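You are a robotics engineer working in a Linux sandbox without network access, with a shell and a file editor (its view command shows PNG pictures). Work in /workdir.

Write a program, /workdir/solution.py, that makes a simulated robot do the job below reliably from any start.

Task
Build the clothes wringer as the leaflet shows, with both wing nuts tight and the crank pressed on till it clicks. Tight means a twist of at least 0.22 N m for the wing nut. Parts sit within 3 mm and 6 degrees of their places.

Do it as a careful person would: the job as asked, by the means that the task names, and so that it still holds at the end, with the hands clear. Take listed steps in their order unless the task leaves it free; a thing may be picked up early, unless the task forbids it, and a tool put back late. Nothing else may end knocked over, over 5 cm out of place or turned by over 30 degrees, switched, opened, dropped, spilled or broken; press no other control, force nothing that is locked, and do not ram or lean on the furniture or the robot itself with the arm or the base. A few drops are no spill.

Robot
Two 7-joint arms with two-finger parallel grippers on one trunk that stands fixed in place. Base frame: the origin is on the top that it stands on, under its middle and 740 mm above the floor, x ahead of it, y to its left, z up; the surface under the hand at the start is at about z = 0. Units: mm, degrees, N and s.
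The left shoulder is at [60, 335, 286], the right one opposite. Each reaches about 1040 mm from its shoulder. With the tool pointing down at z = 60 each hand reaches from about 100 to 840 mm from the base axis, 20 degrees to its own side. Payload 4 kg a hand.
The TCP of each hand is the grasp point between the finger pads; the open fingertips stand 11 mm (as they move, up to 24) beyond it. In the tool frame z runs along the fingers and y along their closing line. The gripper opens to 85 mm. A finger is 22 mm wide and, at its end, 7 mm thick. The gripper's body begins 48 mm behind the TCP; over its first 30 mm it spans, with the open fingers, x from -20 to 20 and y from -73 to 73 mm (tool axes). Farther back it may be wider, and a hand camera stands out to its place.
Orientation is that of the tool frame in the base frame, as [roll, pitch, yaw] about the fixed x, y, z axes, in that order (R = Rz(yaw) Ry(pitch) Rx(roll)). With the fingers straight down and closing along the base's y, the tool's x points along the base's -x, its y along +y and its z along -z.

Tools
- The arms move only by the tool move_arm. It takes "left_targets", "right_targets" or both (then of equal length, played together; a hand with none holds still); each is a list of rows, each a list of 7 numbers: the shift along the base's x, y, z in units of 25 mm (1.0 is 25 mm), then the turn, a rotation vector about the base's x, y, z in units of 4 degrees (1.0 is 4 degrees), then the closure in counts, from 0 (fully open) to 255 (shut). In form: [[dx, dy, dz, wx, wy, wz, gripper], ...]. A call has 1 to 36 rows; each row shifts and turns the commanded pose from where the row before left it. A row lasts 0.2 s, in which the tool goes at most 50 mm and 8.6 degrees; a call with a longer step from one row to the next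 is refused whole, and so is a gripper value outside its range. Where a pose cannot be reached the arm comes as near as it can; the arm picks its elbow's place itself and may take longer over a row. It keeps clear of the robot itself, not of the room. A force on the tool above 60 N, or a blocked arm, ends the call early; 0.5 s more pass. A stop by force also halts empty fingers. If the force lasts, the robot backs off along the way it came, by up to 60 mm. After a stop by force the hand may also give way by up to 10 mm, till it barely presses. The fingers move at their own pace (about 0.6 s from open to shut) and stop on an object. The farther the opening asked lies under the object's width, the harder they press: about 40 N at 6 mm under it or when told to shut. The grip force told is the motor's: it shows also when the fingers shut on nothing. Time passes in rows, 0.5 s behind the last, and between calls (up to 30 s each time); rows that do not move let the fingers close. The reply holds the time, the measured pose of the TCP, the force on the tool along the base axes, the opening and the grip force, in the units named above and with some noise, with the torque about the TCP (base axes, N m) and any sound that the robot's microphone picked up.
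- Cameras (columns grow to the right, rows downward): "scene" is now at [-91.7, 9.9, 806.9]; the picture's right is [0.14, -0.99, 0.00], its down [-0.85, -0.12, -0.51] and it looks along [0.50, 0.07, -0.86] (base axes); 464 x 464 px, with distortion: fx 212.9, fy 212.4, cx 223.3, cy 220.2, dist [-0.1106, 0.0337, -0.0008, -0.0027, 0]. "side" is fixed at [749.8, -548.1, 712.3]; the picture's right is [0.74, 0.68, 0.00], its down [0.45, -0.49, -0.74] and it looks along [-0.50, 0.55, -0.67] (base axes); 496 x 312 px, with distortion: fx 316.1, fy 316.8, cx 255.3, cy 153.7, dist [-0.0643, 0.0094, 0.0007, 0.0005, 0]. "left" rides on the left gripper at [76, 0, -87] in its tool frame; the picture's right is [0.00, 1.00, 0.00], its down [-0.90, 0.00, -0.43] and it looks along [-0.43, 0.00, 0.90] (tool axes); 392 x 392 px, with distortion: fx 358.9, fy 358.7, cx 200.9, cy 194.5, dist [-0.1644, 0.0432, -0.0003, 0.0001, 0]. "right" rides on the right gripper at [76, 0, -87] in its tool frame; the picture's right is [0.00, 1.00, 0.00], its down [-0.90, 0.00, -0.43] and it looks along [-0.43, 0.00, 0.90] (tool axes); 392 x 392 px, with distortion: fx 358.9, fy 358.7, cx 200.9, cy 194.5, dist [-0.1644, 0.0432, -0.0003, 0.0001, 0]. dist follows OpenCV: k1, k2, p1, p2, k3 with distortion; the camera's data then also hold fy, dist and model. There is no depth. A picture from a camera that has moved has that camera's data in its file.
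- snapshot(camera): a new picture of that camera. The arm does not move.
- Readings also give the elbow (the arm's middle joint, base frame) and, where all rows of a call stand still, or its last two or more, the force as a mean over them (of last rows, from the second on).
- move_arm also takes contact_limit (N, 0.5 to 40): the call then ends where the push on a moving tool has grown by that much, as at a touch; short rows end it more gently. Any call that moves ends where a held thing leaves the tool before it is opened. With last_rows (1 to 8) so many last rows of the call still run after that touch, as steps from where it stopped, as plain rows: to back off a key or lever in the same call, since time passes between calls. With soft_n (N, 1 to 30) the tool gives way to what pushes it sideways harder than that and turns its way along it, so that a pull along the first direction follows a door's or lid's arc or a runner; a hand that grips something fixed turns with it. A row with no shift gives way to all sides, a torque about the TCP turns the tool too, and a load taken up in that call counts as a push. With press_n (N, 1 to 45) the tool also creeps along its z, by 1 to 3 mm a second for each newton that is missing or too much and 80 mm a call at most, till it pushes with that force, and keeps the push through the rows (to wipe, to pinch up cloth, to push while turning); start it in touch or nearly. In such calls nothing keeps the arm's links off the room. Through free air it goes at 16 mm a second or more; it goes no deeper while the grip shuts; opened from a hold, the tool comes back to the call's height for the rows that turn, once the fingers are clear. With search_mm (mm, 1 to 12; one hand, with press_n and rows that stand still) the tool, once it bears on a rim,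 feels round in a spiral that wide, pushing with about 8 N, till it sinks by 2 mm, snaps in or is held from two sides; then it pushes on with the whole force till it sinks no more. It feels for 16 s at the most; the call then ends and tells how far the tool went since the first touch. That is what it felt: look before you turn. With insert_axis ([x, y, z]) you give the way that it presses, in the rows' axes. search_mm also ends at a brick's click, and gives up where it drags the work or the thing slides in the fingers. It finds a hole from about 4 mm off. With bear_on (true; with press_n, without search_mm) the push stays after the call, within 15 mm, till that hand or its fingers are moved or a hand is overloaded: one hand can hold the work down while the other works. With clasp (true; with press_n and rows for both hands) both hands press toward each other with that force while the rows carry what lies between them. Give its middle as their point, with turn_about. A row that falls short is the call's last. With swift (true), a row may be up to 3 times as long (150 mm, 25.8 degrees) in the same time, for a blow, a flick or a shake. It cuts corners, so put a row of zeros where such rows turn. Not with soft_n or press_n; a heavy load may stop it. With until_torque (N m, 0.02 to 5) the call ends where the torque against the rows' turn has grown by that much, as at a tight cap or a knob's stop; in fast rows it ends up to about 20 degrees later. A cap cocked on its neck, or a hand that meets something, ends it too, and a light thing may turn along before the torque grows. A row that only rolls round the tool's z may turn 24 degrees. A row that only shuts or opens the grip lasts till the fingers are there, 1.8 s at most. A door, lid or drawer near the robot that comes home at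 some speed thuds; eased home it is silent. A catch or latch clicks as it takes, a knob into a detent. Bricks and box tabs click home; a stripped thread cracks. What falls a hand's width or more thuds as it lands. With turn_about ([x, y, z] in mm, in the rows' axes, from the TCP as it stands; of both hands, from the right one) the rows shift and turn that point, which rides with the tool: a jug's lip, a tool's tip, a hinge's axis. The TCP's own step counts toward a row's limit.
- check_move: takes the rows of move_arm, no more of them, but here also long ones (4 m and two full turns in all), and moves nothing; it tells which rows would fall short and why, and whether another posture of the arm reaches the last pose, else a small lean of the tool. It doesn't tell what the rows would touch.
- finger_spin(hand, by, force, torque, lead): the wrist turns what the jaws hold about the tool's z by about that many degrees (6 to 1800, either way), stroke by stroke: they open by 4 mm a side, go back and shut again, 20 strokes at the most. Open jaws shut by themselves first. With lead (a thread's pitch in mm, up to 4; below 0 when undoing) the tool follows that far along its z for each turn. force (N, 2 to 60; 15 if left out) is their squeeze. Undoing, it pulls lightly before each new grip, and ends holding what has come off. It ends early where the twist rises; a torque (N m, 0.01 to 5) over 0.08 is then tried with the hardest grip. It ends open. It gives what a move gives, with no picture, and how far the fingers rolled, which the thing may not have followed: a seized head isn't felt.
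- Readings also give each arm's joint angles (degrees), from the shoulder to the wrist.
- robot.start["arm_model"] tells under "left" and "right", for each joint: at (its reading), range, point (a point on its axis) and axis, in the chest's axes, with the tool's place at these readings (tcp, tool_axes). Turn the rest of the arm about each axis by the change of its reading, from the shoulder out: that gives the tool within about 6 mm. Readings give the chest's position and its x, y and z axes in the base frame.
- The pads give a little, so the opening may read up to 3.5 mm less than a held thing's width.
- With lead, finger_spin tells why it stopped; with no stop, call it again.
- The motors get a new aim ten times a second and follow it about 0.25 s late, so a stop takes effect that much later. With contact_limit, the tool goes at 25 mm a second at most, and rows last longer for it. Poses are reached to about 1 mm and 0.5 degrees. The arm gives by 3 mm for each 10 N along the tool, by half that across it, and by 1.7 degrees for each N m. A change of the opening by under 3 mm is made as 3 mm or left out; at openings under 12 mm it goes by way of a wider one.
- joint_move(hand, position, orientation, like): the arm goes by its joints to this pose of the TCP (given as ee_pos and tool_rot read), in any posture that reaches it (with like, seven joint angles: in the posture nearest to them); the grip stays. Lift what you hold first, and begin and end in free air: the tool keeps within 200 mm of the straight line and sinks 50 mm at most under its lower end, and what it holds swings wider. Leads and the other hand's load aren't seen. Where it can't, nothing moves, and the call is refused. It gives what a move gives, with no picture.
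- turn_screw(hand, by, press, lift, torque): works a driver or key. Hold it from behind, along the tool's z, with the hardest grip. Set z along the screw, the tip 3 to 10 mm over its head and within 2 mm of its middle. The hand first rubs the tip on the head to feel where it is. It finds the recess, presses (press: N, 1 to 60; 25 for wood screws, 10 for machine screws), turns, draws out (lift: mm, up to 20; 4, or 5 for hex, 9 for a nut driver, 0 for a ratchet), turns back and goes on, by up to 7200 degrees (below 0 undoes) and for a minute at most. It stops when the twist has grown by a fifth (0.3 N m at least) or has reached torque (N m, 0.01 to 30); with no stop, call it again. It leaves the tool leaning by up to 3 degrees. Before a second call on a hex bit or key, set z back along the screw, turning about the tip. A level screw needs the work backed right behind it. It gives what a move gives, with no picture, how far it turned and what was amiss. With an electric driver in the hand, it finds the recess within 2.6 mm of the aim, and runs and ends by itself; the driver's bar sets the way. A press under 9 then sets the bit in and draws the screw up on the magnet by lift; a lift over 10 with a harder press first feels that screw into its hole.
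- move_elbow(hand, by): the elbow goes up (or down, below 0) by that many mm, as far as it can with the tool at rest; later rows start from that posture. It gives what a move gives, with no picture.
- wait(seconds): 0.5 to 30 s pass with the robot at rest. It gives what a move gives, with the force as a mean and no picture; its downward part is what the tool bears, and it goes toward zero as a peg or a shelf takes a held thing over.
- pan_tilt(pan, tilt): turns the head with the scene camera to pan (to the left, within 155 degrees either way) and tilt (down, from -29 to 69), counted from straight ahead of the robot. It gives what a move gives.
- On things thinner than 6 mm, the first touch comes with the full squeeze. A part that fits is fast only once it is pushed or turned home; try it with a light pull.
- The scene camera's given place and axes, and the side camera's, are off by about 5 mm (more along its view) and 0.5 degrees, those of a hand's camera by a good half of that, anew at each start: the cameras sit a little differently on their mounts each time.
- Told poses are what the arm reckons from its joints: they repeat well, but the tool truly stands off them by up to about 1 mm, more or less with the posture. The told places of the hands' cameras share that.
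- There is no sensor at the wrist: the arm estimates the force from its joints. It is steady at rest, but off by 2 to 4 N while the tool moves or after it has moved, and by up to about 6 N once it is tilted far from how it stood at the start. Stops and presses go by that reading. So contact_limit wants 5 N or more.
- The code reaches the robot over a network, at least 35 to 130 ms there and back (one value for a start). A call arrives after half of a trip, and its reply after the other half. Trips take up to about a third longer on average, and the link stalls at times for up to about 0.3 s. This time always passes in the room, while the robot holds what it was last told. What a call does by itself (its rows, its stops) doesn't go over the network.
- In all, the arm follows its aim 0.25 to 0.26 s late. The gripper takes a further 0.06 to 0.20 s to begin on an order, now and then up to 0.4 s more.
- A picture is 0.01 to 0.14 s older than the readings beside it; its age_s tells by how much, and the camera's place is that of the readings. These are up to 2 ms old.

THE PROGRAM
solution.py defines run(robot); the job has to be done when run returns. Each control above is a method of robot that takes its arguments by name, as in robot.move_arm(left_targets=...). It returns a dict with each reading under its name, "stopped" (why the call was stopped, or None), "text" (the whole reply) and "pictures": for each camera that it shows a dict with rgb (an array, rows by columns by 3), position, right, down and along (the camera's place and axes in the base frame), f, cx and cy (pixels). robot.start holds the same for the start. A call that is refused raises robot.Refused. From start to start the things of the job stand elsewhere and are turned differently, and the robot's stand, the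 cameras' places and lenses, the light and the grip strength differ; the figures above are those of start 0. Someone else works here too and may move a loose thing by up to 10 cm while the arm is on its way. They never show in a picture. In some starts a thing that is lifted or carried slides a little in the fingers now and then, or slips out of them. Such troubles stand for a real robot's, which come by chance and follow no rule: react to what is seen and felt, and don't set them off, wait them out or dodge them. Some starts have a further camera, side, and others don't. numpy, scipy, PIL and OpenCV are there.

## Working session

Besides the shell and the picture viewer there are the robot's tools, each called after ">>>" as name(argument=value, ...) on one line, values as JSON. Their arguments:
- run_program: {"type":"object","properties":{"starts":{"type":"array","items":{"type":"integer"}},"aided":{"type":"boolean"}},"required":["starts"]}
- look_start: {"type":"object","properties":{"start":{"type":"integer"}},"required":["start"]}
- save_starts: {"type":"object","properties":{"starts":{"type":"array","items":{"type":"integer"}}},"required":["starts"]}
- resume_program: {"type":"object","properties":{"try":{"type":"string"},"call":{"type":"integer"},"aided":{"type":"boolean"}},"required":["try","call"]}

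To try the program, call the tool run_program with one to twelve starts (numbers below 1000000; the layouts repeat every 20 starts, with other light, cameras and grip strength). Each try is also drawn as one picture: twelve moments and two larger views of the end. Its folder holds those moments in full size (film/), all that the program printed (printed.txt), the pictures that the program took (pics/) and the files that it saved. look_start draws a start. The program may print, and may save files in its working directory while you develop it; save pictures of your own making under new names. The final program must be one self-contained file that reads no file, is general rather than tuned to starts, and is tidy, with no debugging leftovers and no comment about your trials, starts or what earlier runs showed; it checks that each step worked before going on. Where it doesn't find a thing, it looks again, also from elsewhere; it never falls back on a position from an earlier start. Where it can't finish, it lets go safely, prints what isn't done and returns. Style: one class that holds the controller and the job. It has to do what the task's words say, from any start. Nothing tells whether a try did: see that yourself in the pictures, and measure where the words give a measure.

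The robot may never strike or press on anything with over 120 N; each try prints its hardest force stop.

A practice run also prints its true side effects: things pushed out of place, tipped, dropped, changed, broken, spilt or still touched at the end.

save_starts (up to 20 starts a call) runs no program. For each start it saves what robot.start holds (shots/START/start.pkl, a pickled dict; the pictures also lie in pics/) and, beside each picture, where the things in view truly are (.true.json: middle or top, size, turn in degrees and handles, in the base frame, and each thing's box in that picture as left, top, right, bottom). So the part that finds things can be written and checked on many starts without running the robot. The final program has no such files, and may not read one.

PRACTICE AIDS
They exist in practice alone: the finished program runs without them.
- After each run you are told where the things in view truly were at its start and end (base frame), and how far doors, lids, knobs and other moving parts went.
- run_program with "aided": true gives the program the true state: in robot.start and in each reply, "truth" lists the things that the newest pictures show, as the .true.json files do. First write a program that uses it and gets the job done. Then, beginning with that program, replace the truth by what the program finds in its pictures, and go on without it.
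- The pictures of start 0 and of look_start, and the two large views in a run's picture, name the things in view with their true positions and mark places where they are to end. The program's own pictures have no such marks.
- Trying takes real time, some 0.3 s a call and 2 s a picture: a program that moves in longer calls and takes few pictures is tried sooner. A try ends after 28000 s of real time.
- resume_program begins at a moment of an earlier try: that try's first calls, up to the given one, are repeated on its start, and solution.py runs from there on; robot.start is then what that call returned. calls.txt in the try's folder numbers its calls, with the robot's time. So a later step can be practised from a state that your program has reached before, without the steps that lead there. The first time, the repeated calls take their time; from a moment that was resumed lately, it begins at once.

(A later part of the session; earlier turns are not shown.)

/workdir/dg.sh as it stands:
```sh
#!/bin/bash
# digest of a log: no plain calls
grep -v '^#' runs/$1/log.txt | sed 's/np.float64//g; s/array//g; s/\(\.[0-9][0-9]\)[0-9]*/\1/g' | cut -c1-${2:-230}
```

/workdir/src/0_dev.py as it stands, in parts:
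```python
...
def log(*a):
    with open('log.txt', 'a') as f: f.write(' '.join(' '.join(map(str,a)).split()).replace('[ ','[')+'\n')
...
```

```bash
cd /workdir; cat > lg.sh <<'E'
#!/bin/bash
# compact log
sed 's/np.float64//g; s/array//g; s/\(\.[0-9][0-9]\)[0-9]*/\1/g; s/ j \[[^]]*\]//; s/(right hand)//; s/(left hand)//' runs/$1/log.txt | grep -v snap | cut -c1-${2:-170}
E
chmod +x lg.sh; ./lg.sh 024_start9 | grep -v ' 3 r \| 16 r \[' | sed 's/ \[-*1[78][0-9.]* [-0-9.]* \([-0-9. ]*\)\] F/ y\1 F/'
```

```text
time: 786.8 left_ee_pos: [299.8, 519.8, 360.0] left_tool_rot: [179.9, 0.1, -89.9] left_contact_force: [-0.2, 0.3, 1.3] left_mean force: [-0.18, 0.24, 1.32] left_torque: [
SEATED wing nut True [-0.37 0.39 -1.22 -0.03 -0. 59.51] 0.94 0.8 TRUE [285.0, 31.0, 201.0] y-21.0 t0 d[0.21 -1.03 0.72]
#429 t791/6 13 r [284.5 29.1 251.5] y159.  F [0.8 0.6 -1.1] T [-0.11 0.09 -0.05] o 85.1 0.0
#431 t797/11 18 r {'contact_limit': 8} [284.5 29.2 210.5] y159.  F [0.5 0.2 0.7] T [-0.18 0.03 0.06] o 52.4 0.1
#433 t804/26 24 r [284.7 29.7 210.7] y-26.9 F [0.7 2.5 -1.5] T [-0.06 0.11 0.11] o 22.3 1.0
TRUTH [([285.0, 31.0, 200.0], -170.0, [189.0, 212.0])]
#438 t815/42 16 r {'until_torque': 0.35} [284.5 29.7 210.6] y-26.6 F [-0.4 1.1 -1.7] T [0.04 0.03 0.1 ] o 21.6 0.2
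TRUTH [([285.0, 31.0, 200.0], 9.0, [188.0, 211.0])]
#443 t826/57 16 r {'until_torque': 0.35} [284. 29.7 210.7] y-27.  F [-2.1 2.8 -1.7] T [-0.19 -0.16 -0.06] o 22.1 0.7
#447 t837/72 16 r {'until_torque': 0.35} [284.1 29.4 210.9] y-27.1 F [0.5 2.1 -1.7] T [0.04 0.14 0.02] o 22.3 0.3
#451 t848/87 16 r {'until_torque': 0.35} [284.1 29.6 210.7] y-26.9 F [-0.2 3.6 -1.1] T [-0.27 0.03 0.1 ] o 22.3 1.0
TRUTH [([285.0, 31.0, 198.0], -169.0, [186.0, 209.0])]
#456 t859/102 16 r {'until_torque': 0.35} [284.6 29.4 211. ] y-26.7 F [1.1 3.4 -2. ] T [-0.23 0.21 0.03] o 22.1 1.3
#460 t870/118 16 r {'until_torque': 0.35} [284.3 29.7 210.6] y-26.5 F [-0.4 2.1 -0.3] T [0. 0.22 0.09] o 22.1 0.7
#464 t881/133 16 r {'until_torque': 0.35} [284. 29.8 210.6] y-26.8 F [-0.9 3.4 -1.4] T [-0.22 -0.14 0.1 ] o 22.3 0.7
TRUTH [([285.0, 31.0, 196.0], 11.0, [185.0, 208.0])]
#469 t892/150 16 r {'until_torque': 0.35} [284.7 29.3 210.8] y-26.8 F [0.2 2.4 1. ] T [-0.14 0.21 -0.08] o 22.3 0.6
#473 t903/165 16 r {'until_torque': 0.35} [284.4 29.7 210.6] y-26.8 F [-1.3 2.9 0.1] T [-0.11 0. -0.1 ] o 22.8 1.1
#477 t914/181 16 r {'until_torque': 0.35} [284.3 29.9 210.9] y-26.9 F [-1.4 2.7 -1. ] T [-0.22 -0.11 -0.07] o 22.1 1.1
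TRUTH [([285.0, 31.0, 194.0], -170.0, [183.0, 206.0])]
#482 t929/208 36 r {'until_torque': 0.35} [284.7 29.2 210.7] y56.6 F [2.7 0.8 0.1] T [-0.16 -0.01 0.04] o 22.3 0.9
#483 t936/225 28 r {'until_torque': 0.35} [284.3 29.8 210.7] y-27.  F [0.6 2.5 -0.8] T [-0.32 0.19 0. ] o 22.3 0.4
TRUTH [([285.0, 31.0, 194.0], 9.0, [182.0, 205.0])]
#488 t948/244 36 r {'until_torque': 0.35} [285.5 30.6 210.9] y112.8 F [1.7 1. -1. ] T [-0.12 0.25 0.08] o 20.5 6.9 stopped in row 18 : the torque grew by the 
TRUTH [([285.0, 31.0, 194.0], -31.0, [182.0, 205.0])]
time: 947.7 left_ee_pos: [299.8, 519.8, 359.9] left_tool_rot: [179.9, 0.1, -89.9] left_contact_force: [-0.4, 0.1, 1.6] left_torque: [-0.11, -0.16, 0.17] left_opening: 85.
#490 t949/248 1 r [285.5 30.7 210.9] y111.2 F [-0.3 1.7 -0.1] T [-0.32 0.02 0.35] o 20.7 7.0
#491 t950/250 2 r [285.5 30.7 210.9] y111.1 F [-0.4 1.71 -0.35] T [-0.33 -0.02 0.28] o 20.7 7.3
#492 t950/252 1 r [285.4 30.7 210.9] y109.5 F [0.6 0. 1.5] T [-0.04 0.17 0.34] o 21.2 7.8
#493 t952/255 2 r [285.4 30.7 210.9] y109.3 F [0.48 0.08 1.32] T [-0.1 0.03 0.26] o 20.7 7.7
#494 t952/257 1 r [285.4 30.7 210.9] y107.3 F [-0.1 -1.6 -0.9] T [0.1 -0.19 0.45] o 21.2 8.7
#495 t953/260 2 r [285.4 30.7 210.9] y107.2 F [-0.12 -1.46 -0.86] T [0.15 -0.08 0.38] o 21.2 8.5
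#496 t954/262 1 r [285.4 30.8 210.9] y105.3 F [1.3 -1.3 1. ] T [0.19 0.32 0.38] o 21.6 8.7
#497 t955/265 2 r [285.4 30.8 210.9] y105.1 F [1.15 -1.03 1.04] T [0.15 0.3 0.32] o 21.6 9.6
#498 t957/269 36 r [285.6 30.7 210.6] y89.9 F [0.1 0.1 0.4] T [-0.17 -0.11 0.73] o 26.9 22.9 stopped in row 6 : the held thing left the tool; the commanded po
#502 t965/279 36 r {'until_torque': 0.35} [284.6 31.6 211.5] y-87.2 F [0.6 1.5 -0.7] T [-0.27 0.04 0.48] o 23.9 17.9 stopped in row 5 : the torque grew by the 
TRUTH [([285.0, 31.0, 193.0], -46.0, [182.0, 205.0])]
time: 965.4 left_ee_pos: [299.8, 519.8, 360.0] left_tool_rot: [179.9, 0.1, -89.9] left_contact_force: [-0.4, 0.1, 1.8] left_torque: [-0.1, -0.15, 0.18] left_opening: 85.1
#504 t966/282 1 r [284.5 31.7 211.5] y-88.5 F [1.6 0.2 -1.2] T [0.09 0.26 0.72] o 23.9 17.2
#505 t967/284 2 r [284.5 31.7 211.4] y-88.8 F [1.26 0.37 -1.49] T [-0.13 0.02 0.54] o 23.7 17.6
#506 t968/287 1 r [284.5 31.8 211.4] y-90.5 F [1.7 3.5 -1. ] T [0.05 0.25 0.78] o 23.9 17.5
#507 t969/289 2 r [284.5 31.8 211.4] y-90.9 F [1.52 3.68 -0.94] T [-0.17 0.05 0.59] o 23.9 18.3
#508 t970/292 1 r [284.5 31.8 211.4] y-92.3 F [1.2 1.1 -1.9] T [0.06 -0.13 0.93] o 23.9 17.8
#509 t971/294 2 r [284.6 31.8 211.4] y-92.7 F [1.13 0.81 -1.8 ] T [0.25 0.03 0.71] o 23.9 18.2
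#510 t972/297 1 r [284.5 31.8 211.4] y-94.4 F [2.1 1.5 -0.4] T [-0.14 -0.11 0.87] o 23.9 19.0
#511 t973/299 2 r [284.5 31.8 211.4] y-94.8 F [2.26 1.56 -0.36] T [0.23 0.23 0.67] o 23.9 18.7
TRUTH [([285.0, 31.0, 193.0], -53.0, [182.0, 205.0])]
RAMP
#513 t974/302 1 r [284.6 31.8 211.4] y-96.4 F [1.5 3.7 0. ] T [-0.1 -0.24 1.16] o 24.4 19.2
#514 t975/305 2 r [284.6 31.8 211.4] y-96.8 F [1.56 3.27 -0.01] T [-0.16 -0.25 0.83] o 24.4 18.6
#515 t976/307 1 r [284.6 31.9 211.3] y-98.2 F [1.9 4. 1. ] T [0.08 0.11 1.02] o 24.4 19.8
#516 t977/310 2 r [284.6 31.9 211.3] y-98.6 F [1.45 4.46 1.08] T [-0.29 -0.17 0.83] o 24.4 19.8
TRUTH [([285.0, 31.0, 193.0], -57.0, [182.0, 205.0])]
#518 t978/313 1 r [284.7 31.9 211.3] y-100.  F [0.7 4.2 -0.3] T [-0.03 -0.24 1.03] o 24.8 20.0
#519 t979/315 2 r [284.7 31.9 211.4] y-100.6 F [0.43 3.97 -0.21] T [0.19 -0.05 0.74] o 24.4 20.2
#520 t980/317 1 r [284.7 32. 211.3] y-101.9 F [1.6 3. -0.1] T [-0.12 -0.19 1.03] o 24.8 20.6
#521 t980/320 2 r [284.7 32. 211.3] y-102.4 F [1.3 3.63 -0.11] T [-0.26 -0.28 0.79] o 24.8 20.8
TRUTH [([285.0, 31.0, 193.0], -60.0, [182.0, 205.0])]
#523 t982/323 1 r [284.7 32. 211.3] y-104.  F [1.9 3.7 -0.3] T [-0.41 -0.06 1.1 ] o 24.8 20.8
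#524 t982/326 2 r [284.7 32. 211.3] y-104.6 F [1.88 3.21 -0.21] T [0.03 0.24 0.84] o 24.8 20.7
#525 t983/328 1 r [284.8 32. 211.3] y-105.7 F [1.5 4.5 -0.3] T [-0.38 -0.06 1.18] o 24.8 21.3
#526 t984/331 2 r [284.8 31.9 211.3] y-106.3 F [1.55 4.34 -0.08] T [0.07 0.22 0.93] o 24.8 21.5
TRUTH [([285.0, 31.0, 193.0], -63.0, [182.0, 205.0])]
#528 t985/333 1 r [284.8 32. 211.3] y-107.7 F [1.5 4.1 -0.8] T [0.01 -0.04 1.31] o 25.3 21.7
#529 t986/336 2 r [284.8 32. 211.3] y-108.3 F [1.16 4.62 -0.77] T [-0.48 -0.3 0.97] o 25.3 22.4
#530 t988/340 1 r [284.9 32. 211.3] y-110.2 F [1.8 4.9 0.1] T [-0.31 -0.2 0.97] o 25.5 18.9
#531 t989/343 2 r [284.9 32. 211.3] y-110.7 F [1.96 4.38 0.08] T [0.1 0.03 0.82] o 25.5 19.3
TRUTH [([285.0, 31.0, 193.0], -67.0, [182.0, 205.0])]
#533 t990/346 1 r [285. 31.9 211.3] y-111.8 F [2.7 4.8 0.6] T [-0.16 0. 1.01] o 25.5 19.8
#534 t991/349 2 r [285. 31.9 211.3] y-112.4 F [2.58 4.07 0.65] T [-0.01 0.14 0.75] o 25.5 20.4
#535 t992/351 1 r [285. 31.9 211.3] y-113.7 F [0.5 3.2 0.4] T [0.11 -0.08 1.16] o 26.5 20.7
#536 t993/354 2 r [285. 31.9 211.3] y-114.3 F [-0.07 3.9 0.67] T [-0.08 -0.18 0.86] o 26.5 22.5
TRUTH [([285.0, 31.0, 193.0], -70.0, [182.0, 205.0])]
#538 t994/357 1 r [285. 31.8 211.3] y-115.6 F [1.4 3.3 0.3] T [-0.3 -0.12 1.24] o 26.5 22.7
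#539 t995/360 2 r [285. 31.9 211.3] y-116.3 F [1.15 3.75 -0.08] T [-0.36 -0.17 0.94] o 26.5 22.5
#540 t996/362 1 r [285.1 31.8 211.3] y-117.4 F [1.7 4.2 2.6] T [-0.37 -0.34 1.32] o 26.9 23.8
#541 t996/364 2 r [285.1 31.8 211.3] y-118.2 F [1.47 4.35 2.18] T [-0.37 -0.31 0.96] o 26.9 23.4
TRUTH [([285.0, 31.0, 193.0], -73.0, [182.0, 205.0])]
#543 t997/367 1 r [285.1 31.8 211.3] y-119.3 F [2.3 2.3 1.3] T [0.34 -0.03 1.46] o 26.9 23.5
#544 t998/370 2 r [285.1 31.8 211.3] y-120.  F [2.12 3.64 1.44] T [-0.27 -0.16 1.07] o 26.9 24.5
#545 t999/372 1 r [285.1 31.7 211.3] y-121.2 F [2.4 2.9 1.1] T [-0.16 -0.14 1.6 ] o 27.1 23.9
#546 t1000/375 2 r [285.1 31.5 211. ] y-122.  F [2.13 3.17 0.75] T [-0.31 -0.15 1.2 ] o 27.1 24.9
TRUTH [([285.0, 31.0, 193.0], -76.0, [182.0, 205.0])]
#548 t1001/378 1 r [285.1 31.4 211. ] y-123.2 F [3.8 4. 0.9] T [-0.42 0.08 1.53] o 27.1 25.0
#549 t1002/381 2 r [285.2 31.4 211. ] y-124.2 F [2.96 3.35 1.14] T [0.24 0.16 1.17] o 27.1 23.3
#550 t1003/383 1 r [285.2 31.4 211.1] y-125.3 F [2.2 3.3 0. ] T [-0.04 -0.08 1.45] o 27.6 23.2
#551 t1004/385 2 r [285.2 31.4 211.1] y-125.9 F [2.62 2.37 0.26] T [-0.18 -0.12 1.15] o 27.6 23.7
TRUTH [([285.0, 31.0, 193.0], -80.0, [182.0, 205.0])]
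#553 t1005/388 1 r [285.2 31.4 211.1] y-127.2 F [3.4 -1.3 2.6] T [-0.07 0.1 1.59] o 28.1 24.0
#554 t1006/391 2 r [285.3 31.4 211.1] y-128.  F [2.79 -0.68 1.33] T [-0.28 0.03 1.2 ] o 28.1 24.4
#555 t1007/393 1 r [285.3 31.5 211. ] y-129.2 F [3.4 -1.6 1.8] T [0.21 0.09 1.55] o 28.1 25.2
#556 t1008/396 2 r [285.2 31.4 211. ] y-130.1 F [3.29 2.03 0.2 ] T [-0.24 0.02 1.18] o 28.1 25.8
TRUTH [([285.0, 31.0, 193.0], -83.0, [182.0, 205.0])]
#558 t1009/400 1 r [285.3 31.4 211. ] y-131.2 F [3.1 4.1 -0.3] T [-0.48 -0.17 1.38] o 28.3 26.1
#559 t1010/402 2 r [285.3 31.3 211.1] y-131.8 F [2.83 2.92 0.1 ] T [0.13 0.01 1.1 ] o 28.3 26.1
#560 t1011/404 1 r [285.3 31.2 211. ] y-133.3 F [1.4 -1. 0.6] T [0.37 0.09 1.56] o 28.8 27.2
#561 t1012/407 2 r [285.3 31.3 210.9] y-134.  F [1.54 -0.72 1.27] T [-0.35 0.07 1.13] o 28.8 27.2
TRUTH [([285.0, 31.0, 193.0], -86.0, [182.0, 205.0])]
#563 t1013/411 1 r [285.3 31.2 210.8] y-135.3 F [3. -0.2 0.7] T [-0.19 -0.15 1.66] o 28.8 27.3
#564 t1014/414 2 r [285.3 31. 210.8] y-135.5 F [2.02 -0.9 1.16] T [-0.21 -0.02 1.32] o 28.3 34.5
#565 t1015/416 1 r [285.3 31. 210.7] y-136.8 F [5. -2.5 2.6] T [0.29 0.17 1.88] o 28.3 35.2
#566 t1016/419 2 r [285.4 31.1 210.7] y-137.7 F [5.14 -0.68 1.43] T [-0.39 0.16 1.42] o 28.1 34.5
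TRUTH [([285.0, 31.0, 193.0], -91.0, [182.0, 205.0])]
#568 t1017/422 1 r [285.5 31.1 210.6] y-138.9 F [5.1 -1.8 -0.8] T [0.4 0.04 1.85] o 28.1 34.5
#569 t1018/424 2 r [285.5 31.1 210.6] y-139.6 F [5.63 -0.95 -0.58] T [0.31 0.23 1.42] o 28.1 33.5
#570 t1018/426 1 r [285.4 31. 210.6] y-140.7 F [4.5 0.3 0.7] T [0.32 0.16 1.77] o 28.1 32.9
#571 t1020/431 2 r [285.4 31. 210.6] y-142.  F [3.91 0.16 0.4 ] T [-0.54 0.18 1.07] o 28.1 22.2
TRUTH [([285.0, 31.0, 193.0], -95.0, [182.0, 205.0])]
#573 t1021/434 1 r [285.5 31. 210.6] y-143.3 F [3.2 0. -1.3] T [0.27 0.09 1.45] o 28.1 23.4
#574 t1022/437 2 r [285.5 31. 210.6] y-144.  F [3.3 -0.5 -1.33] T [-0.29 0.08 1.06] o 28.3 23.9
#576 t1025/440 2 r [285.1 31.1 210.8] y-146.1 F [-0.44 -1.3 -0.16] T [0.13 -0.15 -0.05] o 52.0 0.1
TRUTH [([285.0, 31.0, 193.0], -97.0, [182.0, 205.0])]
```

```bash
cd /workdir
./dg.sh 023_start12 200 | awk '/KEEP wing nut/{f=1} f' | grep -v found | head -40; ls runs/023_start12 | grep seated | tail -8
```

```text
==== KEEP wing nut 636
plan wing nut 0.09 right ((0.06), (0.02), ((0.00), 0), ([0. , 0. , 27.8, 0. , 0. , 90. ]), (-90.24), (-116.72))
inspect wing nut [((1.46), ([225.97, 159.2 , 3.06]), 0, ([-0., 0., 1.])), ((1.46), ([225.98, 159.2 , 3.06]), 180, ([0., -0., 1.]))]
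plan wing nut 0.14 right ((0.11), (0.02), ((0.00), 0), ([0. , 0. , 27.8, -0. , -0. , -90. ]), (-90.34), (-116.72))
near [0.67 -0.08 0.1 ] [226.65 159.12 3.16] [-0. 0. 0.03] 0.93 0.72 TRUE [227.0, 160.0, 16.0] y0.0 t0 d[0.35 0.88 1.34]
near [0.85 0.05 0.8 ] [226.82 159.26 3.86] [-0.02 0. -0.05] 0.97 0.69 TRUE [227.0, 160.0, 16.0] y0.0 t0 d[0.17 0.75 0.64]
held [0.22 -0.04 0.13 -0.01 0.12 0.05] seen [0.66 -0.04 -0.48 -0.01 -0.06 0.06] 0.92 0.93 TRUE [227.0, 160.0, 16.0] y0.0 t0 d[0.66 0.91 0.64]
watch [0.36 0.03 -0.41 0.03 -0.23 -0. ] 0.51 0.92 TRUE [351.0, 13.0, 275.0] y-27.0 t0 d[-0.36 0.92 0.36]
frame [0.11 -0.05 0. -0. 0. 0.01] [0.81]
guide [0.16 0.09 -0. -0. 0. 0.01]
watch [0.24 -0.01 -0.28 -0.04 -0.09 0.05] 0.35 0.9 TRUE [335.0, 81.0, 221.0] y-27.0 t0 d[-0.41 0.95 0.37]
frame [-0.76 0.2 -0.04 -0. -0. 0.06] [0.84, 0.89]
guide [-0.99 0.55 -0.04 -0. -0. 0.06]
POKE wing nut (0, 0) -0.8
SEATED wing nut True [-0.21 0.85 -1.35 -0.07 0.06 139.97] 0.92 0.81 TRUE [336.0, 80.0, 201.0] y-27.0 t0 d[0.8 0.68 0.85]
==== KEEP nut on 674
SEATED wing nut False [-0.55 0.57 -0.89 -0.06 0.02 140.05] 0.91 0.76 TRUE [336.0, 80.0, 201.0] y-27.0 t0 d[0.71 0.24 0.39]
TROUBLE wing nut it is not on its stud
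missing ['wing nut']
SEATED wing nut False [-0.51 0.68 -0.72 -0.08 0.02 140.05] 0.94 0.76 TRUE [336.0, 80.0, 201.0] y-27.0 t0 d[0.68 0.35 0.22]
TROUBLE wing nut it is not on its stud
missing ['wing nut']
SEATED wing nut False [-0.44 0.61 -0.76 -0.06 0.03 140.03] 0.91 0.73 TRUE [336.0, 80.0, 201.0] y-27.0 t0 d[0.77 0.34 0.26]
TROUBLE wing nut it is not on its stud
missing ['wing nut']
SEATED wing nut False [-0.48 0.63 -0.84 -0.07 0.03 140.12] 0.95 0.74 TRUE [336.0, 80.0, 201.0] y-27.0 t0 d[0.73 0.34 0.35]
TROUBLE wing nut it is not on its stud
missing ['wing nut']
SEATED wing nut False [-0.53 0.6 -1.02 -0.07 0.01 140.03] 0.92 0.76 TRUE [336.0, 80.0, 201.0] y-27.0 t0 d[0.71 0.27 0.53]
TROUBLE wing nut it is not on its stud
END 1361.0
o715_seated.jpg
o715_seated.pkl
o751_seated.jpg
o751_seated.pkl
o787_seated.jpg
o787_seated.pkl
o823_seated.jpg
o823_seated.pkl
```

```bash
cd /workdir && ./dg.sh 023_start26 190 | grep -v '^found\|^frame\|^calib' | awk '/KEEP bearing/{f=1} /KEEP crank roller/{f=0} /KEEP leaf/{f=1} /KEEP top bar/{f=0} /KEEP wing/{f=1} /KEEP nut on/{exit} f'
```

```text
==== KEEP bearing block 91
plan bearing block 0.81 left ((0.25), (0.00), ((0.55), 44), ([-0. , -8.2 , 25.85, 7.85, 7.85, -89.75]), (179.26), (4.31))
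inspect bearing block [((1.53), ([187.38, -204.64, 13.91]), 90, ([0., -0., 1.])), ((1.53), ([187.38, -204.64, 13.91]), -90, ([-0., 0., 1.])), ((1.24), ([188.54, -204.55, 15.61]), 89, ([-0., 
plan bearing block 0.81 left ((0.26), (0.00), ((0.55), 44), ([0. , 8.2 , 25.85, -7.85, 7.85, 89.75]), (-179.93), (4.31))
near [-0.66 0.43 0.07] [186.72 -204.21 13.98] [0. 0. 0.12] 0.96 0.8 TRUE [187.0, -205.0, 15.0] y-90.0 t0 d[-0.79 -0.28 1.02]
near [-0.74 0.47 0.03] [186.64 -204.16 13.94] [0.01 0.02 0.41] 0.09 0.01 TRUE [211.0, -224.0, 15.0] y-94.0 t0 d[-20.04 -24.19 1.08]
TROUBLE bearing block it is no longer where it was
missing []
SEATED bearing block False [-2.9 0.38 0.27 -0.03 -0.15 -0.02] 0.25 0.01 TRUE [249.0, -205.0, 15.0] y-90.0 t0 d[-343.01 96.23 -40.34]
SEATED bearing block False [-2.79 0.05 0.22 -0. -0.11 0.01] 0.53 0.01 TRUE [249.0, -205.0, 15.0] y-90.0 t0 d[-343.03 96.74 -40.55]
plan bearing block 0.83 left ((0.21), (0.05), ((0.55), 44), ([0. , 8.2 , 25.85, -7.85, 7.85, 89.75]), (-179.30), (4.31))
inspect bearing block [((1.47), ([249.69, -204.77, 13.98]), 90, ([-0., -0., 1.])), ((1.47), ([249.69, -204.77, 13.98]), -90, ([0., 0., 1.])), ((1.21), ([250.62, -204.8 , 15.58]), 90, ([-0., 
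plan bearing block 0.9 left ((0.24), (0.01), ((0.64), 44), ([0. , 4.2 , 25.85, -7.85, 7.85, 89.75]), (179.83), (4.31))
TROUBLE bearing block the arm did not get there
missing []
SEATED bearing block False [-3.2 0.21 0.24 -0.02 -0.13 -0. ] 0.56 0.0 TRUE [249.0, -205.0, 15.0] y-90.0 t0 d[-342.66 96.52 -40.45]
SEATED bearing block False [-2.7 -0.02 0.23 0. -0.11 -0.02] 0.4 0.01 TRUE [249.0, -205.0, 15.0] y-90.0 t0 d[-343.16 96.66 -40.55]
plan bearing block 0.86 left ((0.30), (0.00), ((0.55), 44), ([-0. , -8.2 , 25.85, 7.85, 7.85, -89.75]), (-0.37), (4.31))
inspect bearing block [((1.48), ([249.82, -204.84, 13.96]), -90, ([0., 0., 1.])), ((1.48), ([249.82, -204.84, 13.96]), 90, ([-0., -0., 1.])), ((1.15), ([250.75, -204.86, 15.56]), 90, ([-0., 
plan bearing block 0.9 left ((0.34), (0.00), ((0.55), 44), ([0. , 8.2 , 25.85, -7.85, 7.85, 89.75]), (0.39), (4.31))
near [-1.12 0.06 0.15] [248.7 -204.78 14.11] [-0.02 0. -1.58] 0.86 0.88 TRUE [249.0, -205.0, 15.0] y-90.0 t0 d[0.21 0.3 0.89]
near [-1.23 0.12 0.19] [248.59 -204.72 14.15] [-0.03 -0.01 -1.54] 0.75 0.87 TRUE [249.0, -205.0, 15.0] y-90.0 t0 d[0.27 0.42 0.85]
held [1.12 -0.17 -0.44 -0.16 0.24 0.53] seen [1.14 -0.16 -0.13 -0.13 -0.42 0.55] 0.78 0.77 TRUE [249.0, -205.0, 15.0] y-91.0 t0 d[0.14 0.47 0.85]
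TROUBLE bearing block it slipped out of the fingers
missing ['crank roller', 'top bar', 'crank']
SEATED bearing block False [-3.13 0.34 0.25 -0.03 -0.13 -0.01] 0.45 0.0 TRUE [254.0, -208.0, 15.0] y-99.0 t0 d[-346.11 91.6 -40.41]
SEATED bearing block False [-2.54 0.12 0.25 -0.01 -0.15 -0.01] 0.53 0.0 TRUE [254.0, -208.0, 15.0] y-99.0 t0 d[-346.7 91.81 -40.36]
plan bearing block 0.86 left ((0.22), (0.08), ((0.55), 44), ([0. , 8.2 , 25.85, -7.85, 7.85, 89.75]), (174.68), (4.31))
inspect bearing block [((1.5), ([211.67, -224.22, 14. ]), -94, ([0., 0., 1.])), ((1.5), ([211.67, -224.22, 14. ]), 86, ([-0., -0., 1.])), ((1.19), ([213.32, -224.36, 15.59]), -94, ([-0., 1.,
plan bearing block 0.92 left ((0.27), (0.09), ((0.55), 44), ([-0. , -8.2 , 25.85, 7.85, 7.85, -89.75]), (175.71), (4.31))
near [-1.09 0.51 0.11] [210.58 -223.71 14.11] [-0. 0. -0.37] 0.94 0.79 TRUE [211.0, -224.0, 15.0] y-94.0 t0 d[0.26 0.45 0.89]
near [-1.23 0.42 0.23] [210.44 -223.8 14.23] [0.01 0.04 0. ] 0.77 0.85 TRUE [211.0, -224.0, 15.0] y-94.0 t0 d[0.15 0.57 0.77]
held [0.2 -0.02 0.13 -0.2 -0.08 0.01] seen [0.14 -0.03 0.69 -0.19 -0.95 0.02] 0.83 0.84 TRUE [212.0, -224.0, 15.0] y-94.0 t0 d[0.31 0.43 0.77]
TROUBLE bearing block it slipped out of the fingers
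missing []
SEATED bearing block False [-3.41 0.35 0.28 -0.03 -0.16 -0.02] 0.46 0.0 TRUE [254.0, -208.0, 15.0] y-99.0 t0 d[-345.87 91.52 -40.23]
SEATED bearing block False [-2.7 0.15 0.26 -0.01 -0.14 -0.01] 0.47 0.01 TRUE [254.0, -208.0, 15.0] y-99.0 t0 d[-346.54 91.77 -40.4 ]
plan bearing block 0.85 left ((0.31), (0.01), ((0.51), 48), ([0. , 8.28, 24.75, -15.69, 15.69, 89. ]), (168.92), (4.31))
inspect bearing block [((1.52), ([212.58, -216.8 , 13.88]), 79, ([0., 0., 1.])), ((1.52), ([212.58, -216.8 , 13.88]), -101, ([-0., -0., 1.])), ((1.21), ([214.04, -217.02, 15.58]), 80, ([0., 
plan bearing block 0.91 left ((0.36), (0.01), ((0.51), 48), ([0. , 8.28, 24.75, -15.69, 15.69, 89. ]), (169.38), (4.31))
near [-0.99 0.65 0.13] [211.59 -216.15 14.01] [-0.01 -0.01 0.33] 0.87 0.84 TRUE [212.0, -217.0, 15.0] y-101.0 t0 d[-0.76 -0.56 0.99]
near [-1.02 0.6 0.16] [211.55 -216.2 14.04] [-0.04 -0.02 0.8 ] 0.88 0.84 TRUE [212.0, -217.0, 15.0] y-101.0 t0 d[-0.71 -0.58 0.96]
held [-0.91 0.17 -0.4 0.33 -0.15 -0.99] seen [-1.24 0.16 0.1 0.35 -0.15 -0.94] 0.86 0.89 TRUE [212.0, -217.0, 15.0] y-99.0 t0 d[-0.99 -0.94 0.96]
watch [0.09 0.05 -0.18 0.03 0.1 0.26] 0.23 0.89 TRUE [250.0, 141.0, 266.0] y93.0 t1 d[0.24 -0.3 0.65]
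watch [0.09 -0.03 -0.16 0.02 -0.05 0.43] 0.21 0.93 TRUE [319.0, 147.0, 184.0] y94.0 t1 d[0.12 -0.01 0.5 ]
POKE bearing block (0, 0) -0.6
SEATED bearing block True [0.05 -0.05 0.23 -0.03 0. 0.03] 0.92 0.35 TRUE [319.0, 147.0, 56.0] y93.0 t0 d[-0.08 0.51 -0.23]
==== KEEP bearing block 374
inspect bearing block [((1.5), ([254.33, -207.28, 13.93]), 82, ([0., -0., 1.])), ((1.5), ([254.33, -207.28, 13.93]), -98, ([-0., 0., 1.])), ((1.17), ([255.54, -207.45, 15.62]), 82, ([0., 1.,
plan bearing block 0.75 left ((0.22), (0.00), ((0.51), 48), ([0. , 8.28, 24.75, -15.69, 15.69, 89. ]), (171.57), (-175.68))
near [-0.8 0.57 0.05] [253.53 -206.71 13.97] [0.01 0. -0.7 ] 0.89 0.84 TRUE [254.0, -208.0, 15.0] y-99.0 t0 d[-1.2 -0.67 1.03]
near [-0.83 0.52 -0.19] [253.51 -206.76 13.74] [0.01 0.04 -0.54] 0.86 0.82 TRUE [254.0, -208.0, 15.0] y-99.0 t0 d[-1.15 -0.68 1.26]
held [-1.23 0.11 -1.08 0.24 0.02 -0.36] seen [-0.94 0.12 -1.17 0.24 -0.57 -0.37] 0.79 0.79 TRUE [253.0, -208.0, 15.0] y-99.0 t0 d[-1.12 -0.51 1.26]
watch [-0.17 -0.13 0.03 0.05 0.06 0.12] 0.22 0.86 TRUE [265.0, -48.0, 267.0] y-86.0 t0 d[-0.55 -0.28 1.92]
watch [-0.34 -0.01 0.49 0.07 -0.09 -0.05] 0.61 0.86 TRUE [336.0, -43.0, 186.0] y-86.0 t1 d[-0.57 -0.44 1.72]
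POKE bearing block (0, 0) 39.04
watch [-0.54 -0.02 0.11 0.03 1.01 0.03] 0.31 0.74 TRUE [335.0, -42.0, 151.0] y-86.0 t0 d[-0.13 -0.23 1.69]
POKE bearing block (1, 0) 42.64
watch [-0.56 0. -0.12 -0.05 1.21 -0.11] 0.34 0.72 TRUE [335.0, -42.0, 154.0] y-86.0 t0 d[-0.24 -0.54 1.53]
POKE bearing block (-1, 0) 45.57
watch [-0.54 -0.01 0.05 0.11 0.48 -0.15] 0.36 0.68 TRUE [335.0, -43.0, 157.0] y-86.0 t0 d[-0.09 -0.3 1.38]
POKE bearing block (0, 1) 47.08
watch [-0.54 0. -0.05 0.02 0.83 -0.06] 0.26 0.75 TRUE [335.0, -43.0, 159.0] y-86.0 t0 d[-0.88 -0.35 1.43]
POKE bearing block (0, -1) 50.37
watch [-0.54 -0.07 0.26 0.07 0.23 0.07] 0.53 0.79 TRUE [335.0, -43.0, 162.0] y-86.0 t0 d[-0.26 -0.31 1.36]
POKE bearing block (2, 0) -0.33
SEATED bearing block True [0.66 -0.86 -0.18 0.12 0.02 0.14] 0.88 0.34 TRUE [335.0, -43.0, 56.0] y-85.0 t0 d[-1.35 -0.35 0.18]
==== KEEP leaf spring 572
inspect leaf spring [((1.52), ([280.99, -268.94, 3.19]), 0, ([0., -0., 1.])), ((1.52), ([280.99, -268.94, 3.19]), 180, ([-0., 0., 1.])), ((1.52), ([281.14, -268.94, 3.19]), 0, ([-0., -0., 1.
plan leaf spring 0.34 left ((0.26), (0.07), ((0.00), 0), ([5.8 , -0. , 28.85, -15.69, 0. , 179.32]), (179.98), (94.31))
near [-0.97 0.59 0.03] [280.02 -268.34 3.22] [-0. 0.01 -0.16] 0.99 0.88 TRUE [280.0, -269.0, 13.0] y0.0 t0 d[-0.02 -0.66 0.78]
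near [-1.13 0.45 -0.21] [279.86 -268.48 2.98] [0.01 -0. -0.16] 0.99 0.87 TRUE [280.0, -269.0, 13.0] y0.0 t0 d[0.15 -0.51 1.02]
held [-1.43 0.03 -0.29 0.04 -0.02 -0.05] seen [-1.64 0.02 0.18 0.02 0.27 -0.05] 0.96 0.97 TRUE [280.0, -269.0, 13.0] y0.0 t0 d[0.53 -1.09 1.02]
TROUBLE leaf spring it slipped out of the fingers
missing []
SEATED leaf spring False [-0.2 2.81 0.17 -0.39 0.02 -0.67] 0.51 0.0 TRUE [280.0, -269.0, 13.0] y-1.0 t0 d[-317.44 65.08 -141.33]
SEATED leaf spring False [0.24 2.14 -0.19 -0.22 -0.07 -0.49] 0.46 0.0 TRUE [280.0, -269.0, 13.0] y-1.0 t0 d[-317.89 66.36 -140.67]
inspect leaf spring [((1.49), ([281.58, -269.08, 3.18]), -1, ([0., -0., 1.])), ((1.49), ([281.58, -269.08, 3.18]), 179, ([-0., 0., 1.])), ((1.48), ([281.78, -269.09, 3.23]), -1, ([0., -0., 1
plan leaf spring 0.42 right ((0.34), (0.07), ((0.00), 0), ([14.2 , -0. , 28.85, 15.69, -0. , 179.32]), (178.90), (-85.47))
near [-0.7 -0.55 -0.09] [280.88 -269.63 3.08] [0.01 0.01 -0.07] 1.0 0.89 TRUE [280.0, -269.0, 13.0] y-1.0 t0 d[-0.89 0.61 0.92]
near [-0.66 -0.65 -0.32] [280.92 -269.72 2.86] [0.04 0.09 -0.08] 0.96 0.84 TRUE [280.0, -269.0, 13.0] y-1.0 t0 d[-0.94 0.7 1.14]
held [0.01 -0.07 -0.12 -0.14 -0.52 -0.12] seen [0.1 -0.08 0.08 -0.12 -0.83 -0.15] 0.96 0.95 TRUE [280.0, -270.0, 13.0] y-1.0 t0 d[-0.26 0.41 1.14]
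watch [0.12 -0.01 0.01 -0.02 0.04 0.08] 0.16 0.97 TRUE [258.0, 46.0, 271.0] y95.0 t0 d[0.6 0.35 0.68]
watch [-0. 0.28 -1.45 -0.07 0.65 0.2 ] 1.44 0.87 TRUE [327.0, 52.0, 182.0] y95.0 t0 d[0.87 0.96 -0.06]
POKE leaf spring (0, 0) -0.03
SEATED leaf spring True [-0.24 0.54 -0.54 -0.34 0.17 -0.07] 0.93 0.87 TRUE [326.0, 52.0, 154.0] y95.0 t2 d[0.72 1.01 0.05]
==== KEEP wing nut 703
plan wing nut 0.13 right ((0.10), (0.02), ((0.00), 0), ([0. , 0. , 27.8, 0. , 0. , 90. ]), (-90.20), (-115.47))
TROUBLE wing nut the arm did not get there
missing []
SEATED wing nut False [0.1 0.07 -1.16 0.01 0.01 155.43] 0.18 0.05 TRUE [177.0, 160.0, 16.0] y0.0 t0 d[29.75 -121.66 -184.33]
SEATED wing nut False [-0.01 -0.13 -1.06 0. -0.02 153.6 ] 0.27 0.04 TRUE [177.0, 160.0, 16.0] y0.0 t0 d[33.61 -120.82 -184.47]
plan wing nut 0.18 right ((0.15), (0.02), ((0.00), 0), ([0. , 0. , 27.8, 0. , 0. , 90. ]), (-89.98), (-115.47))
inspect wing nut [((1.51), ([177.23, 160.62, 3.16]), 0, ([0., 0., 1.])), ((1.51), ([177.23, 160.62, 3.16]), -180, ([-0., -0., 1.]))]
plan wing nut 0.18 right ((0.15), (0.02), ((0.00), 0), ([0. , 0. , 27.8, -0. , -0. , -90. ]), (-89.78), (-115.47))
near [0.41 -0.82 0.13] [177.63 159.8 3.29] [-0.02 -0.01 -0.46] 0.89 0.7 TRUE [177.0, 160.0, 16.0] y0.0 t0 d[-0.63 0.2 1.21]
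near [0.42 -0.73 0.58] [177.65 159.89 3.74] [-0.07 -0.02 -0.6 ] 0.92 0.7 TRUE [177.0, 160.0, 16.0] y0.0 t0 d[-0.65 0.11 0.76]
held [-0.04 0.01 0.04 0.05 0.02 0.05] seen [0.36 0.01 -0.54 0. -0.08 0.04] 0.91 0.89 TRUE [178.0, 160.0, 16.0] y0.0 t0 d[-0.34 0.34 0.76]
watch [-0.13 -0. 0.19 -0.02 0.19 0. ] 0.21 0.91 TRUE [233.0, 140.0, 274.0] y-25.0 t1 d[-0.47 0.3 0.52]
guide [0.67 -0.27 -0.07 -0. 0. 0.01]
watch [0.21 0.06 -0.14 0.03 -0.5 -0.06] 0.16 0.89 TRUE [303.0, 146.0, 221.0] y-25.0 t1 d[-0.14 0.08 0.27]
guide [0.28 -0.44 -0.01 0. 0. -0.04]
POKE wing nut (0, 0) 11.27
watch [0.19 0.05 -0.11 0.02 -0.45 -0.03] 0.13 0.89 TRUE [303.0, 146.0, 220.0] y-25.0 t0 d[-1.02 0.33 0.4 ]
guide [0.33 -0.26 -0.02 0. 0. -0.08]
POKE wing nut (1, 0) 12.18
watch [0.23 0.05 -0.19 0.04 -0.48 -0.05] 0.21 0.9 TRUE [303.0, 146.0, 221.0] y-25.0 t0 d[-0.83 -0.14 0.49]
guide [-0.06 -0.68 -0.03 0. 0. -0.02]
POKE wing nut (-1, 0) 11.99
watch [0.18 0.05 -0.11 0.04 -0.5 -0.09] 0.13 0.91 TRUE [303.0, 144.0, 220.0] y-25.0 t0 d[-0.79 0.06 -0.14]
guide [0.16 -0.56 -0.02 0. 0. -0.01]
POKE wing nut (0, 1) -0.32
SEATED wing nut True [-0.52 0.05 -1.42 -0. -0.04 59.85] 0.94 0.76 TRUE [301.0, 145.0, 201.0] y-25.0 t0 d[1.28 -0.04 0.92]
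```

```bash
cd /workdir && ./lg.sh 023_start26 215 > /tmp/l26; grep -B5 'TROUBLE.*\(slipped\|did not get\)' /tmp/l26 | grep -v '^near\|^plan\|^inspect'; grep -B3 -A12 'POKE bearing block (0, 0) 39' /tmp/l26 | grep -v '^watch\|^frame'
```

```text
#162 t306/337 move_elbow l {'by': 300} [265. 57.2 316.1] [-176.6 -5.5 -32.7] F [0.3 1.1 -1.4] T [-0.09 -0.02 -0.02] o 85.1 0.0
#163 t307/337 9 l [265. 57.2 316.1] [-176.6 -5.5 -32.7] F [0.2 1.1 -1.3] T [-0.06 -0.04 -0.02] o 85.1 0.2 ["left hand out of reach, approached as far as the arm can: row 1 (row 1: the arm would meet the robot's body
#164 t308/338 move_elbow l {'by': 300} [265. 57.2 316.1] [-176.6 -5.5 -32.7] F [0.3 1.1 -1.3] T [-0.05 -0.03 -0.01] o 85.1 0.1
#165 t308/339 9 l [265. 57.2 316.1] [-176.6 -5.5 -32.7] F [0.3 1.1 -1.3] T [-0.07 -0.03 -0.02] o 85.1 0.1 ["left hand out of reach, approached as far as the arm can: row 1 (row 1: the arm would meet the robot's body
#166 t309/339 move_elbow l {'by': 300} [265. 57.2 316.1] [-176.6 -5.5 -32.7] F [0.3 1.2 -1.3] T [-0.09 0. -0.03] o 85.1 0.0
TROUBLE bearing block the arm did not get there
--
#225 t421/452 12 l {'contact_limit': 8} [257.5 -205. 39.4] [-179.9 -9.8 179. ] F [0. -0.4 0.2] T [0.14 -0.01 -0.08] o 36.8 0.0
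#226 t423/455 3 l [257.5 -205. 39.6] [-179.9 -9.7 179. ] F [0.01 -0.4 0.09] T [0.15 -0.01 -0.08] o 25.6 27.0
held [1.12 -0.17 -0.44 -0.16 0.24 0.53] seen [1.14 -0.16 -0.13 -0.13 -0.42 0.55] 0.78 0.77 TRUE [249.0, -205.0, 15.0] y-91.0 t0 d[0.14 0.47 0.85]
#228 t425/458 6 l [257.1 -204.7 70. ] [-179.9 -9.7 178.9] F [0. -1.2 -1.7] T [0.21 -0.01 -0.05] o 25.6 27.6
#229 t427/461 10 l [257.2 -204.6 290.1] [-179.8 -9.7 179. ] F [0.2 0.7 -1.3] T [0.19 0.03 -0.03] o 16.6 0.0 stopped in row 10 : the held thing left the tool; the commanded pose is now the measured one ['heard: thud'
TROUBLE bearing block it slipped out of the fingers
--
#289 t535/569 12 l {'contact_limit': 8} [202.9 -223.4 40. ] [179.8 -9.9 -4.6] F [-0.6 0.9 -0.2] T [-0.08 -0.08 0.09] o 36.8 0.0
#290 t537/571 3 l [202.4 -223.1 40.3] [-179.9 -9.8 -4.3] F [0.36 0.24 -0.12] T [0.17 0.11 0. ] o 25.6 27.9
held [0.2 -0.02 0.13 -0.2 -0.08 0.01] seen [0.14 -0.03 0.69 -0.19 -0.95 0.02] 0.83 0.84 TRUE [212.0, -224.0, 15.0] y-94.0 t0 d[0.31 0.43 0.77]
#292 t539/574 6 l [202.6 -223.2 70. ] [-180. -9.8 -4.3] F [1.4 0.4 -0.3] T [0.11 0.16 0.01] o 25.6 27.0
#293 t541/577 10 l [202.1 -223.5 252.6] [-180. -9.8 -4.3] F [0.9 0.9 -0.2] T [0. 0.05 0.01] o 17.6 0.0 stopped in row 8 : the held thing left the tool; the commanded pose is now the measured one ['heard: thud']
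TROUBLE bearing block it slipped out of the fingers
--
#592 t1105/1184 12 l {'contact_limit': 8} [286.1 -267.8 31.6] [180. -10.3 -0.1] F [0.1 -0.3 0.2] T [0.15 -0.1 0.05] o 36.8 0.0
#593 t1107/1186 3 l [286.1 -267.9 32. ] [179.9 -9.8 -0.1] F [0.05 0.25 -0.06] T [0.15 -0.04 0. ] o 25.9 27.8
held [-1.43 0.03 -0.29 0.04 -0.02 -0.05] seen [-1.64 0.02 0.18 0.02 0.27 -0.05] 0.96 0.97 TRUE [280.0, -269.0, 13.0] y0.0 t0 d[0.53 -1.09 1.02]
#595 t1109/1189 6 l [286.2 -268.2 61.6] [179.9 -9.8 -0.1] F [-0.1 0.5 -0.6] T [-0.01 0.02 -0.04] o 17.3 0.0 stopped in row 6 : the held thing left the tool; the commanded pose is now the measured one
TROUBLE leaf spring it slipped out of the fingers
--
#709 t1303/1377 move_elbow l {'by': 300} [195.6 184.4 299.4] [-170.7 -19.4 63.1] F [0.8 -1.1 -0.3] T [0.12 0.06 0.08] o 85.1 0.0
#710 t1304/1378 5 l [195.6 184.4 299.4] [-170.7 -19.4 63.1] F [0.6 -1.1 -0.2] T [0.13 0.04 0.05] o 85.1 0.0 ["left hand out of reach, approached as far as the arm can: row 1 (row 1: the arm would meet the robot's bo
#711 t1305/1378 move_elbow l {'by': 300} [195.6 184.4 299.4] [-170.7 -19.4 63.1] F [0.7 -1.1 -0.3] T [0.14 0.06 0.06] o 85.1 0.1
#712 t1306/1379 5 l [195.6 184.4 299.4] [-170.7 -19.4 63.1] F [0.7 -1.1 -0.2] T [0.13 0.06 0.07] o 85.1 0.1 ["left hand out of reach, approached as far as the arm can: row 1 (row 1: the arm would meet the robot's bo
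#713 t1307/1379 move_elbow l {'by': 300} [195.6 184.4 299.4] [-170.7 -19.4 63.1] F [0.7 -1.2 -0.3] T [0.15 0.06 0.06] o 85.1 0.1
TROUBLE wing nut the arm did not get there
#406 t756/816 2 l [328. -42.6 208.4] [179.6 -20.3 4. ] F [0.3 -1. -1.3] T [0.35 0. 0.17] o 25.6 27.4
#407 t763/827 36 l {'contact_limit': 6} [327.2 -43.4 167. ] [179.6 -20.1 4. ] F [-0.7 -1. -1.5] T [0.28 0.07 0.12] o 25.6 27.2 stopped in row 34 : the force on the tool changed by as much as was asked; the commanded
POKE bearing block (0, 0) 39.04
#408 t765/829 5 l [327.4 -42.4 173.6] [-179.9 -19.7 3.8] F [-2.2 -0.1 -1.8] T [0.11 0.16 0.02] o 25.6 28.5
#410 t766/832 2 l [327.1 -42.3 174.6] [-180. -19.7 3.8] F [-1.3 -1. -3. ] T [0. 0.13 -0.02] o 25.6 27.5
#411 t768/835 36 l {'contact_limit': 6} [327.2 -42.4 170.6] [-179.8 -19.7 3.8] F [-2.4 -0.9 -0.9] T [0.21 0.17 0.12] o 25.6 27.4 stopped in row 6 : the force on the tool changed by as much as was asked; the commande
POKE bearing block (1, 0) 42.64
#412 t769/838 5 l [327.2 -42.3 176.8] [179.9 -19.8 3.8] F [-3.4 -2.4 -3.7] T [0.14 0.11 0.12] o 25.6 27.2
#414 t771/841 2 l [327.2 -42.4 177. ] [180. -19.8 3.8] F [-3.7 -1. -3.7] T [0.2 0.1 0.11] o 25.6 27.3
#415 t772/844 36 l {'contact_limit': 6} [327. -42.7 173.7] [-179.9 -19.9 3.8] F [-2.5 0. -0.8] T [0.11 0.1 0.1 ] o 25.6 27.6 stopped in row 5 : the force on the tool changed by as much as was asked; the commanded po
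POKE bearing block (-1, 0) 45.57
```

```bash
cd /workdir && grep -A6 '^#158 ' runs/023_start26/log.txt | grep '^#' | cut -c1-600; grep -A4 '^#704 ' runs/023_start26/log.txt | grep '^#' | cut -c1-600;  grep -B9 'TROUBLE drip pan the arm' runs/023_start12/log.txt | grep '^#' | head -4 | cut -c1-600; for s in 3 9 12 26; do grep -c 'out of reach' runs/023_start$s/log.txt; done
```

```text
#158 t299/331 10 r [299.9 -520.9 359.9] [-179.9 -0.3 89.9] F [1.1 0.1 0.7] T [-0.15 0.22 -0.2 ] o 85.1 0.1 j [1 97 0 84 129]
#159 t300/332 move_elbow r {'by': 300} [299.9 -520.4 360. ] [-180. -0.3 90. ] F [1.1 0.1 0.8] T [-0.14 0.23 -0.21] o 85.1 0.1 j [1 97 0 83 129]
#160 t301/333 2 r [300. -520.2 359.9] [180. 0.2 90.1] F [1.2 -0.7 0.4] T [0.05 0.15 -0.16] o 85.1 0.0 j [0 98 0 83 128]
#161 t305/336 22 l [264.9 57. 315.8] [-176.5 -5.5 -32.7] F [0.2 1.1 -1.3] T [-0.06 -0.04 -0.03] o 85.1 0.0 j [137 104 -51 117 55] ["left hand out of reach, approached as far as the arm can: row 14 (row 14: the arm would meet the robot's body; short by 20.0 mm and 3.0 degrees)"]
#162 t306/337 move_elbow l {'by': 300} [265. 57.2 316.1] [-176.6 -5.5 -32.7] F [0.3 1.1 -1.4] T [-0.09 -0.02 -0.02] o 85.1 0.0 j [137 104 -51 117 55]
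#163 t307/337 9 l [265. 57.2 316.1] [-176.6 -5.5 -32.7] F [0.2 1.1 -1.3] T [-0.06 -0.04 -0.02] o 85.1 0.2 j [137 104 -51 117 55] ["left hand out of reach, approached as far as the arm can: row 1 (row 1: the arm would meet the robot's body; short by 33.0 mm and 4.0 degrees)"]
#164 t308/338 move_elbow l {'by': 300} [265. 57.2 316.1] [-176.6 -5.5 -32.7] F [0.3 1.1 -1.3] T [-0.05 -0.03 -0.01] o 85.1 0.1 j [137 104 -51 117 55]
#704 t1291/1369 6 r [325.8 70.3 360. ] [-179.9 9.8 94.8] F [1. -0.2 0.2] T [0.01 -0.15 -0.18] o 85.1 0.1 j [-11 57 11 101 32]
#705 t1295/1372 18 r [300. -520.3 359.8] [-180. -0.1 89.9] F [0.9 0.5 1.3] T [-0.18 0.2 -0.14] o 85.1 0.0 j [40 99 2 83 127]
#706 t1296/1372 move_elbow r {'by': 300} [300.2 -519.8 359.9] [-180. 0. 90.] F [0.8 0.4 1.3] T [-0.18 0.2 -0.15] o 85.1 0.0 j [40 99 2 83 127]
#707 t1297/1373 2 r [300.2 -519.8 359.8] [-180. 0. 89.9] F [0.8 0.4 1.3] T [-0.18 0.19 -0.14] o 85.1 0.1 j [40 99 2 83 127]
#708 t1302/1376 27 l [195.6 184.2 299.4] [-170.7 -19.5 63.2] F [0.7 -1.1 -0.3] T [0.13 0.05 0.07] o 85.1 0.0 j [148 113 -26 116 -15] ["left hand out of reach, approached as far as the arm can: row 23 (row 23: the arm would meet the robot's body; short by 10.0 mm and 4.0 degrees)"]
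#58 t101/122 move_elbow l {'by': 300} [330.4 323.3 290. ] [179.8 -25. -89.8] F [0.6 -0.1 -0.1] T [-0.01 0.09 -0.09] o 85.3 0.0 j [-119 112 -26 81 131]
#59 t102/123 5 l [329.8 324. 191. ] [-179.8 -25.2 -90. ] F [0.3 0.7 -2.1] T [-0.32 0.16 0.02] o 85.3 0.0 j [-122 124 -37 69 152]
#60 snap left
#61 t105/126 5 l [329.5 323.3 289.6] [-179.8 -25.2 -90.1] F [-0.2 0. -1.8] T [0.19 0.13 -0.01] o 85.3 0.0 j [-119 113 -26 80 132]
0
2
2
7
```

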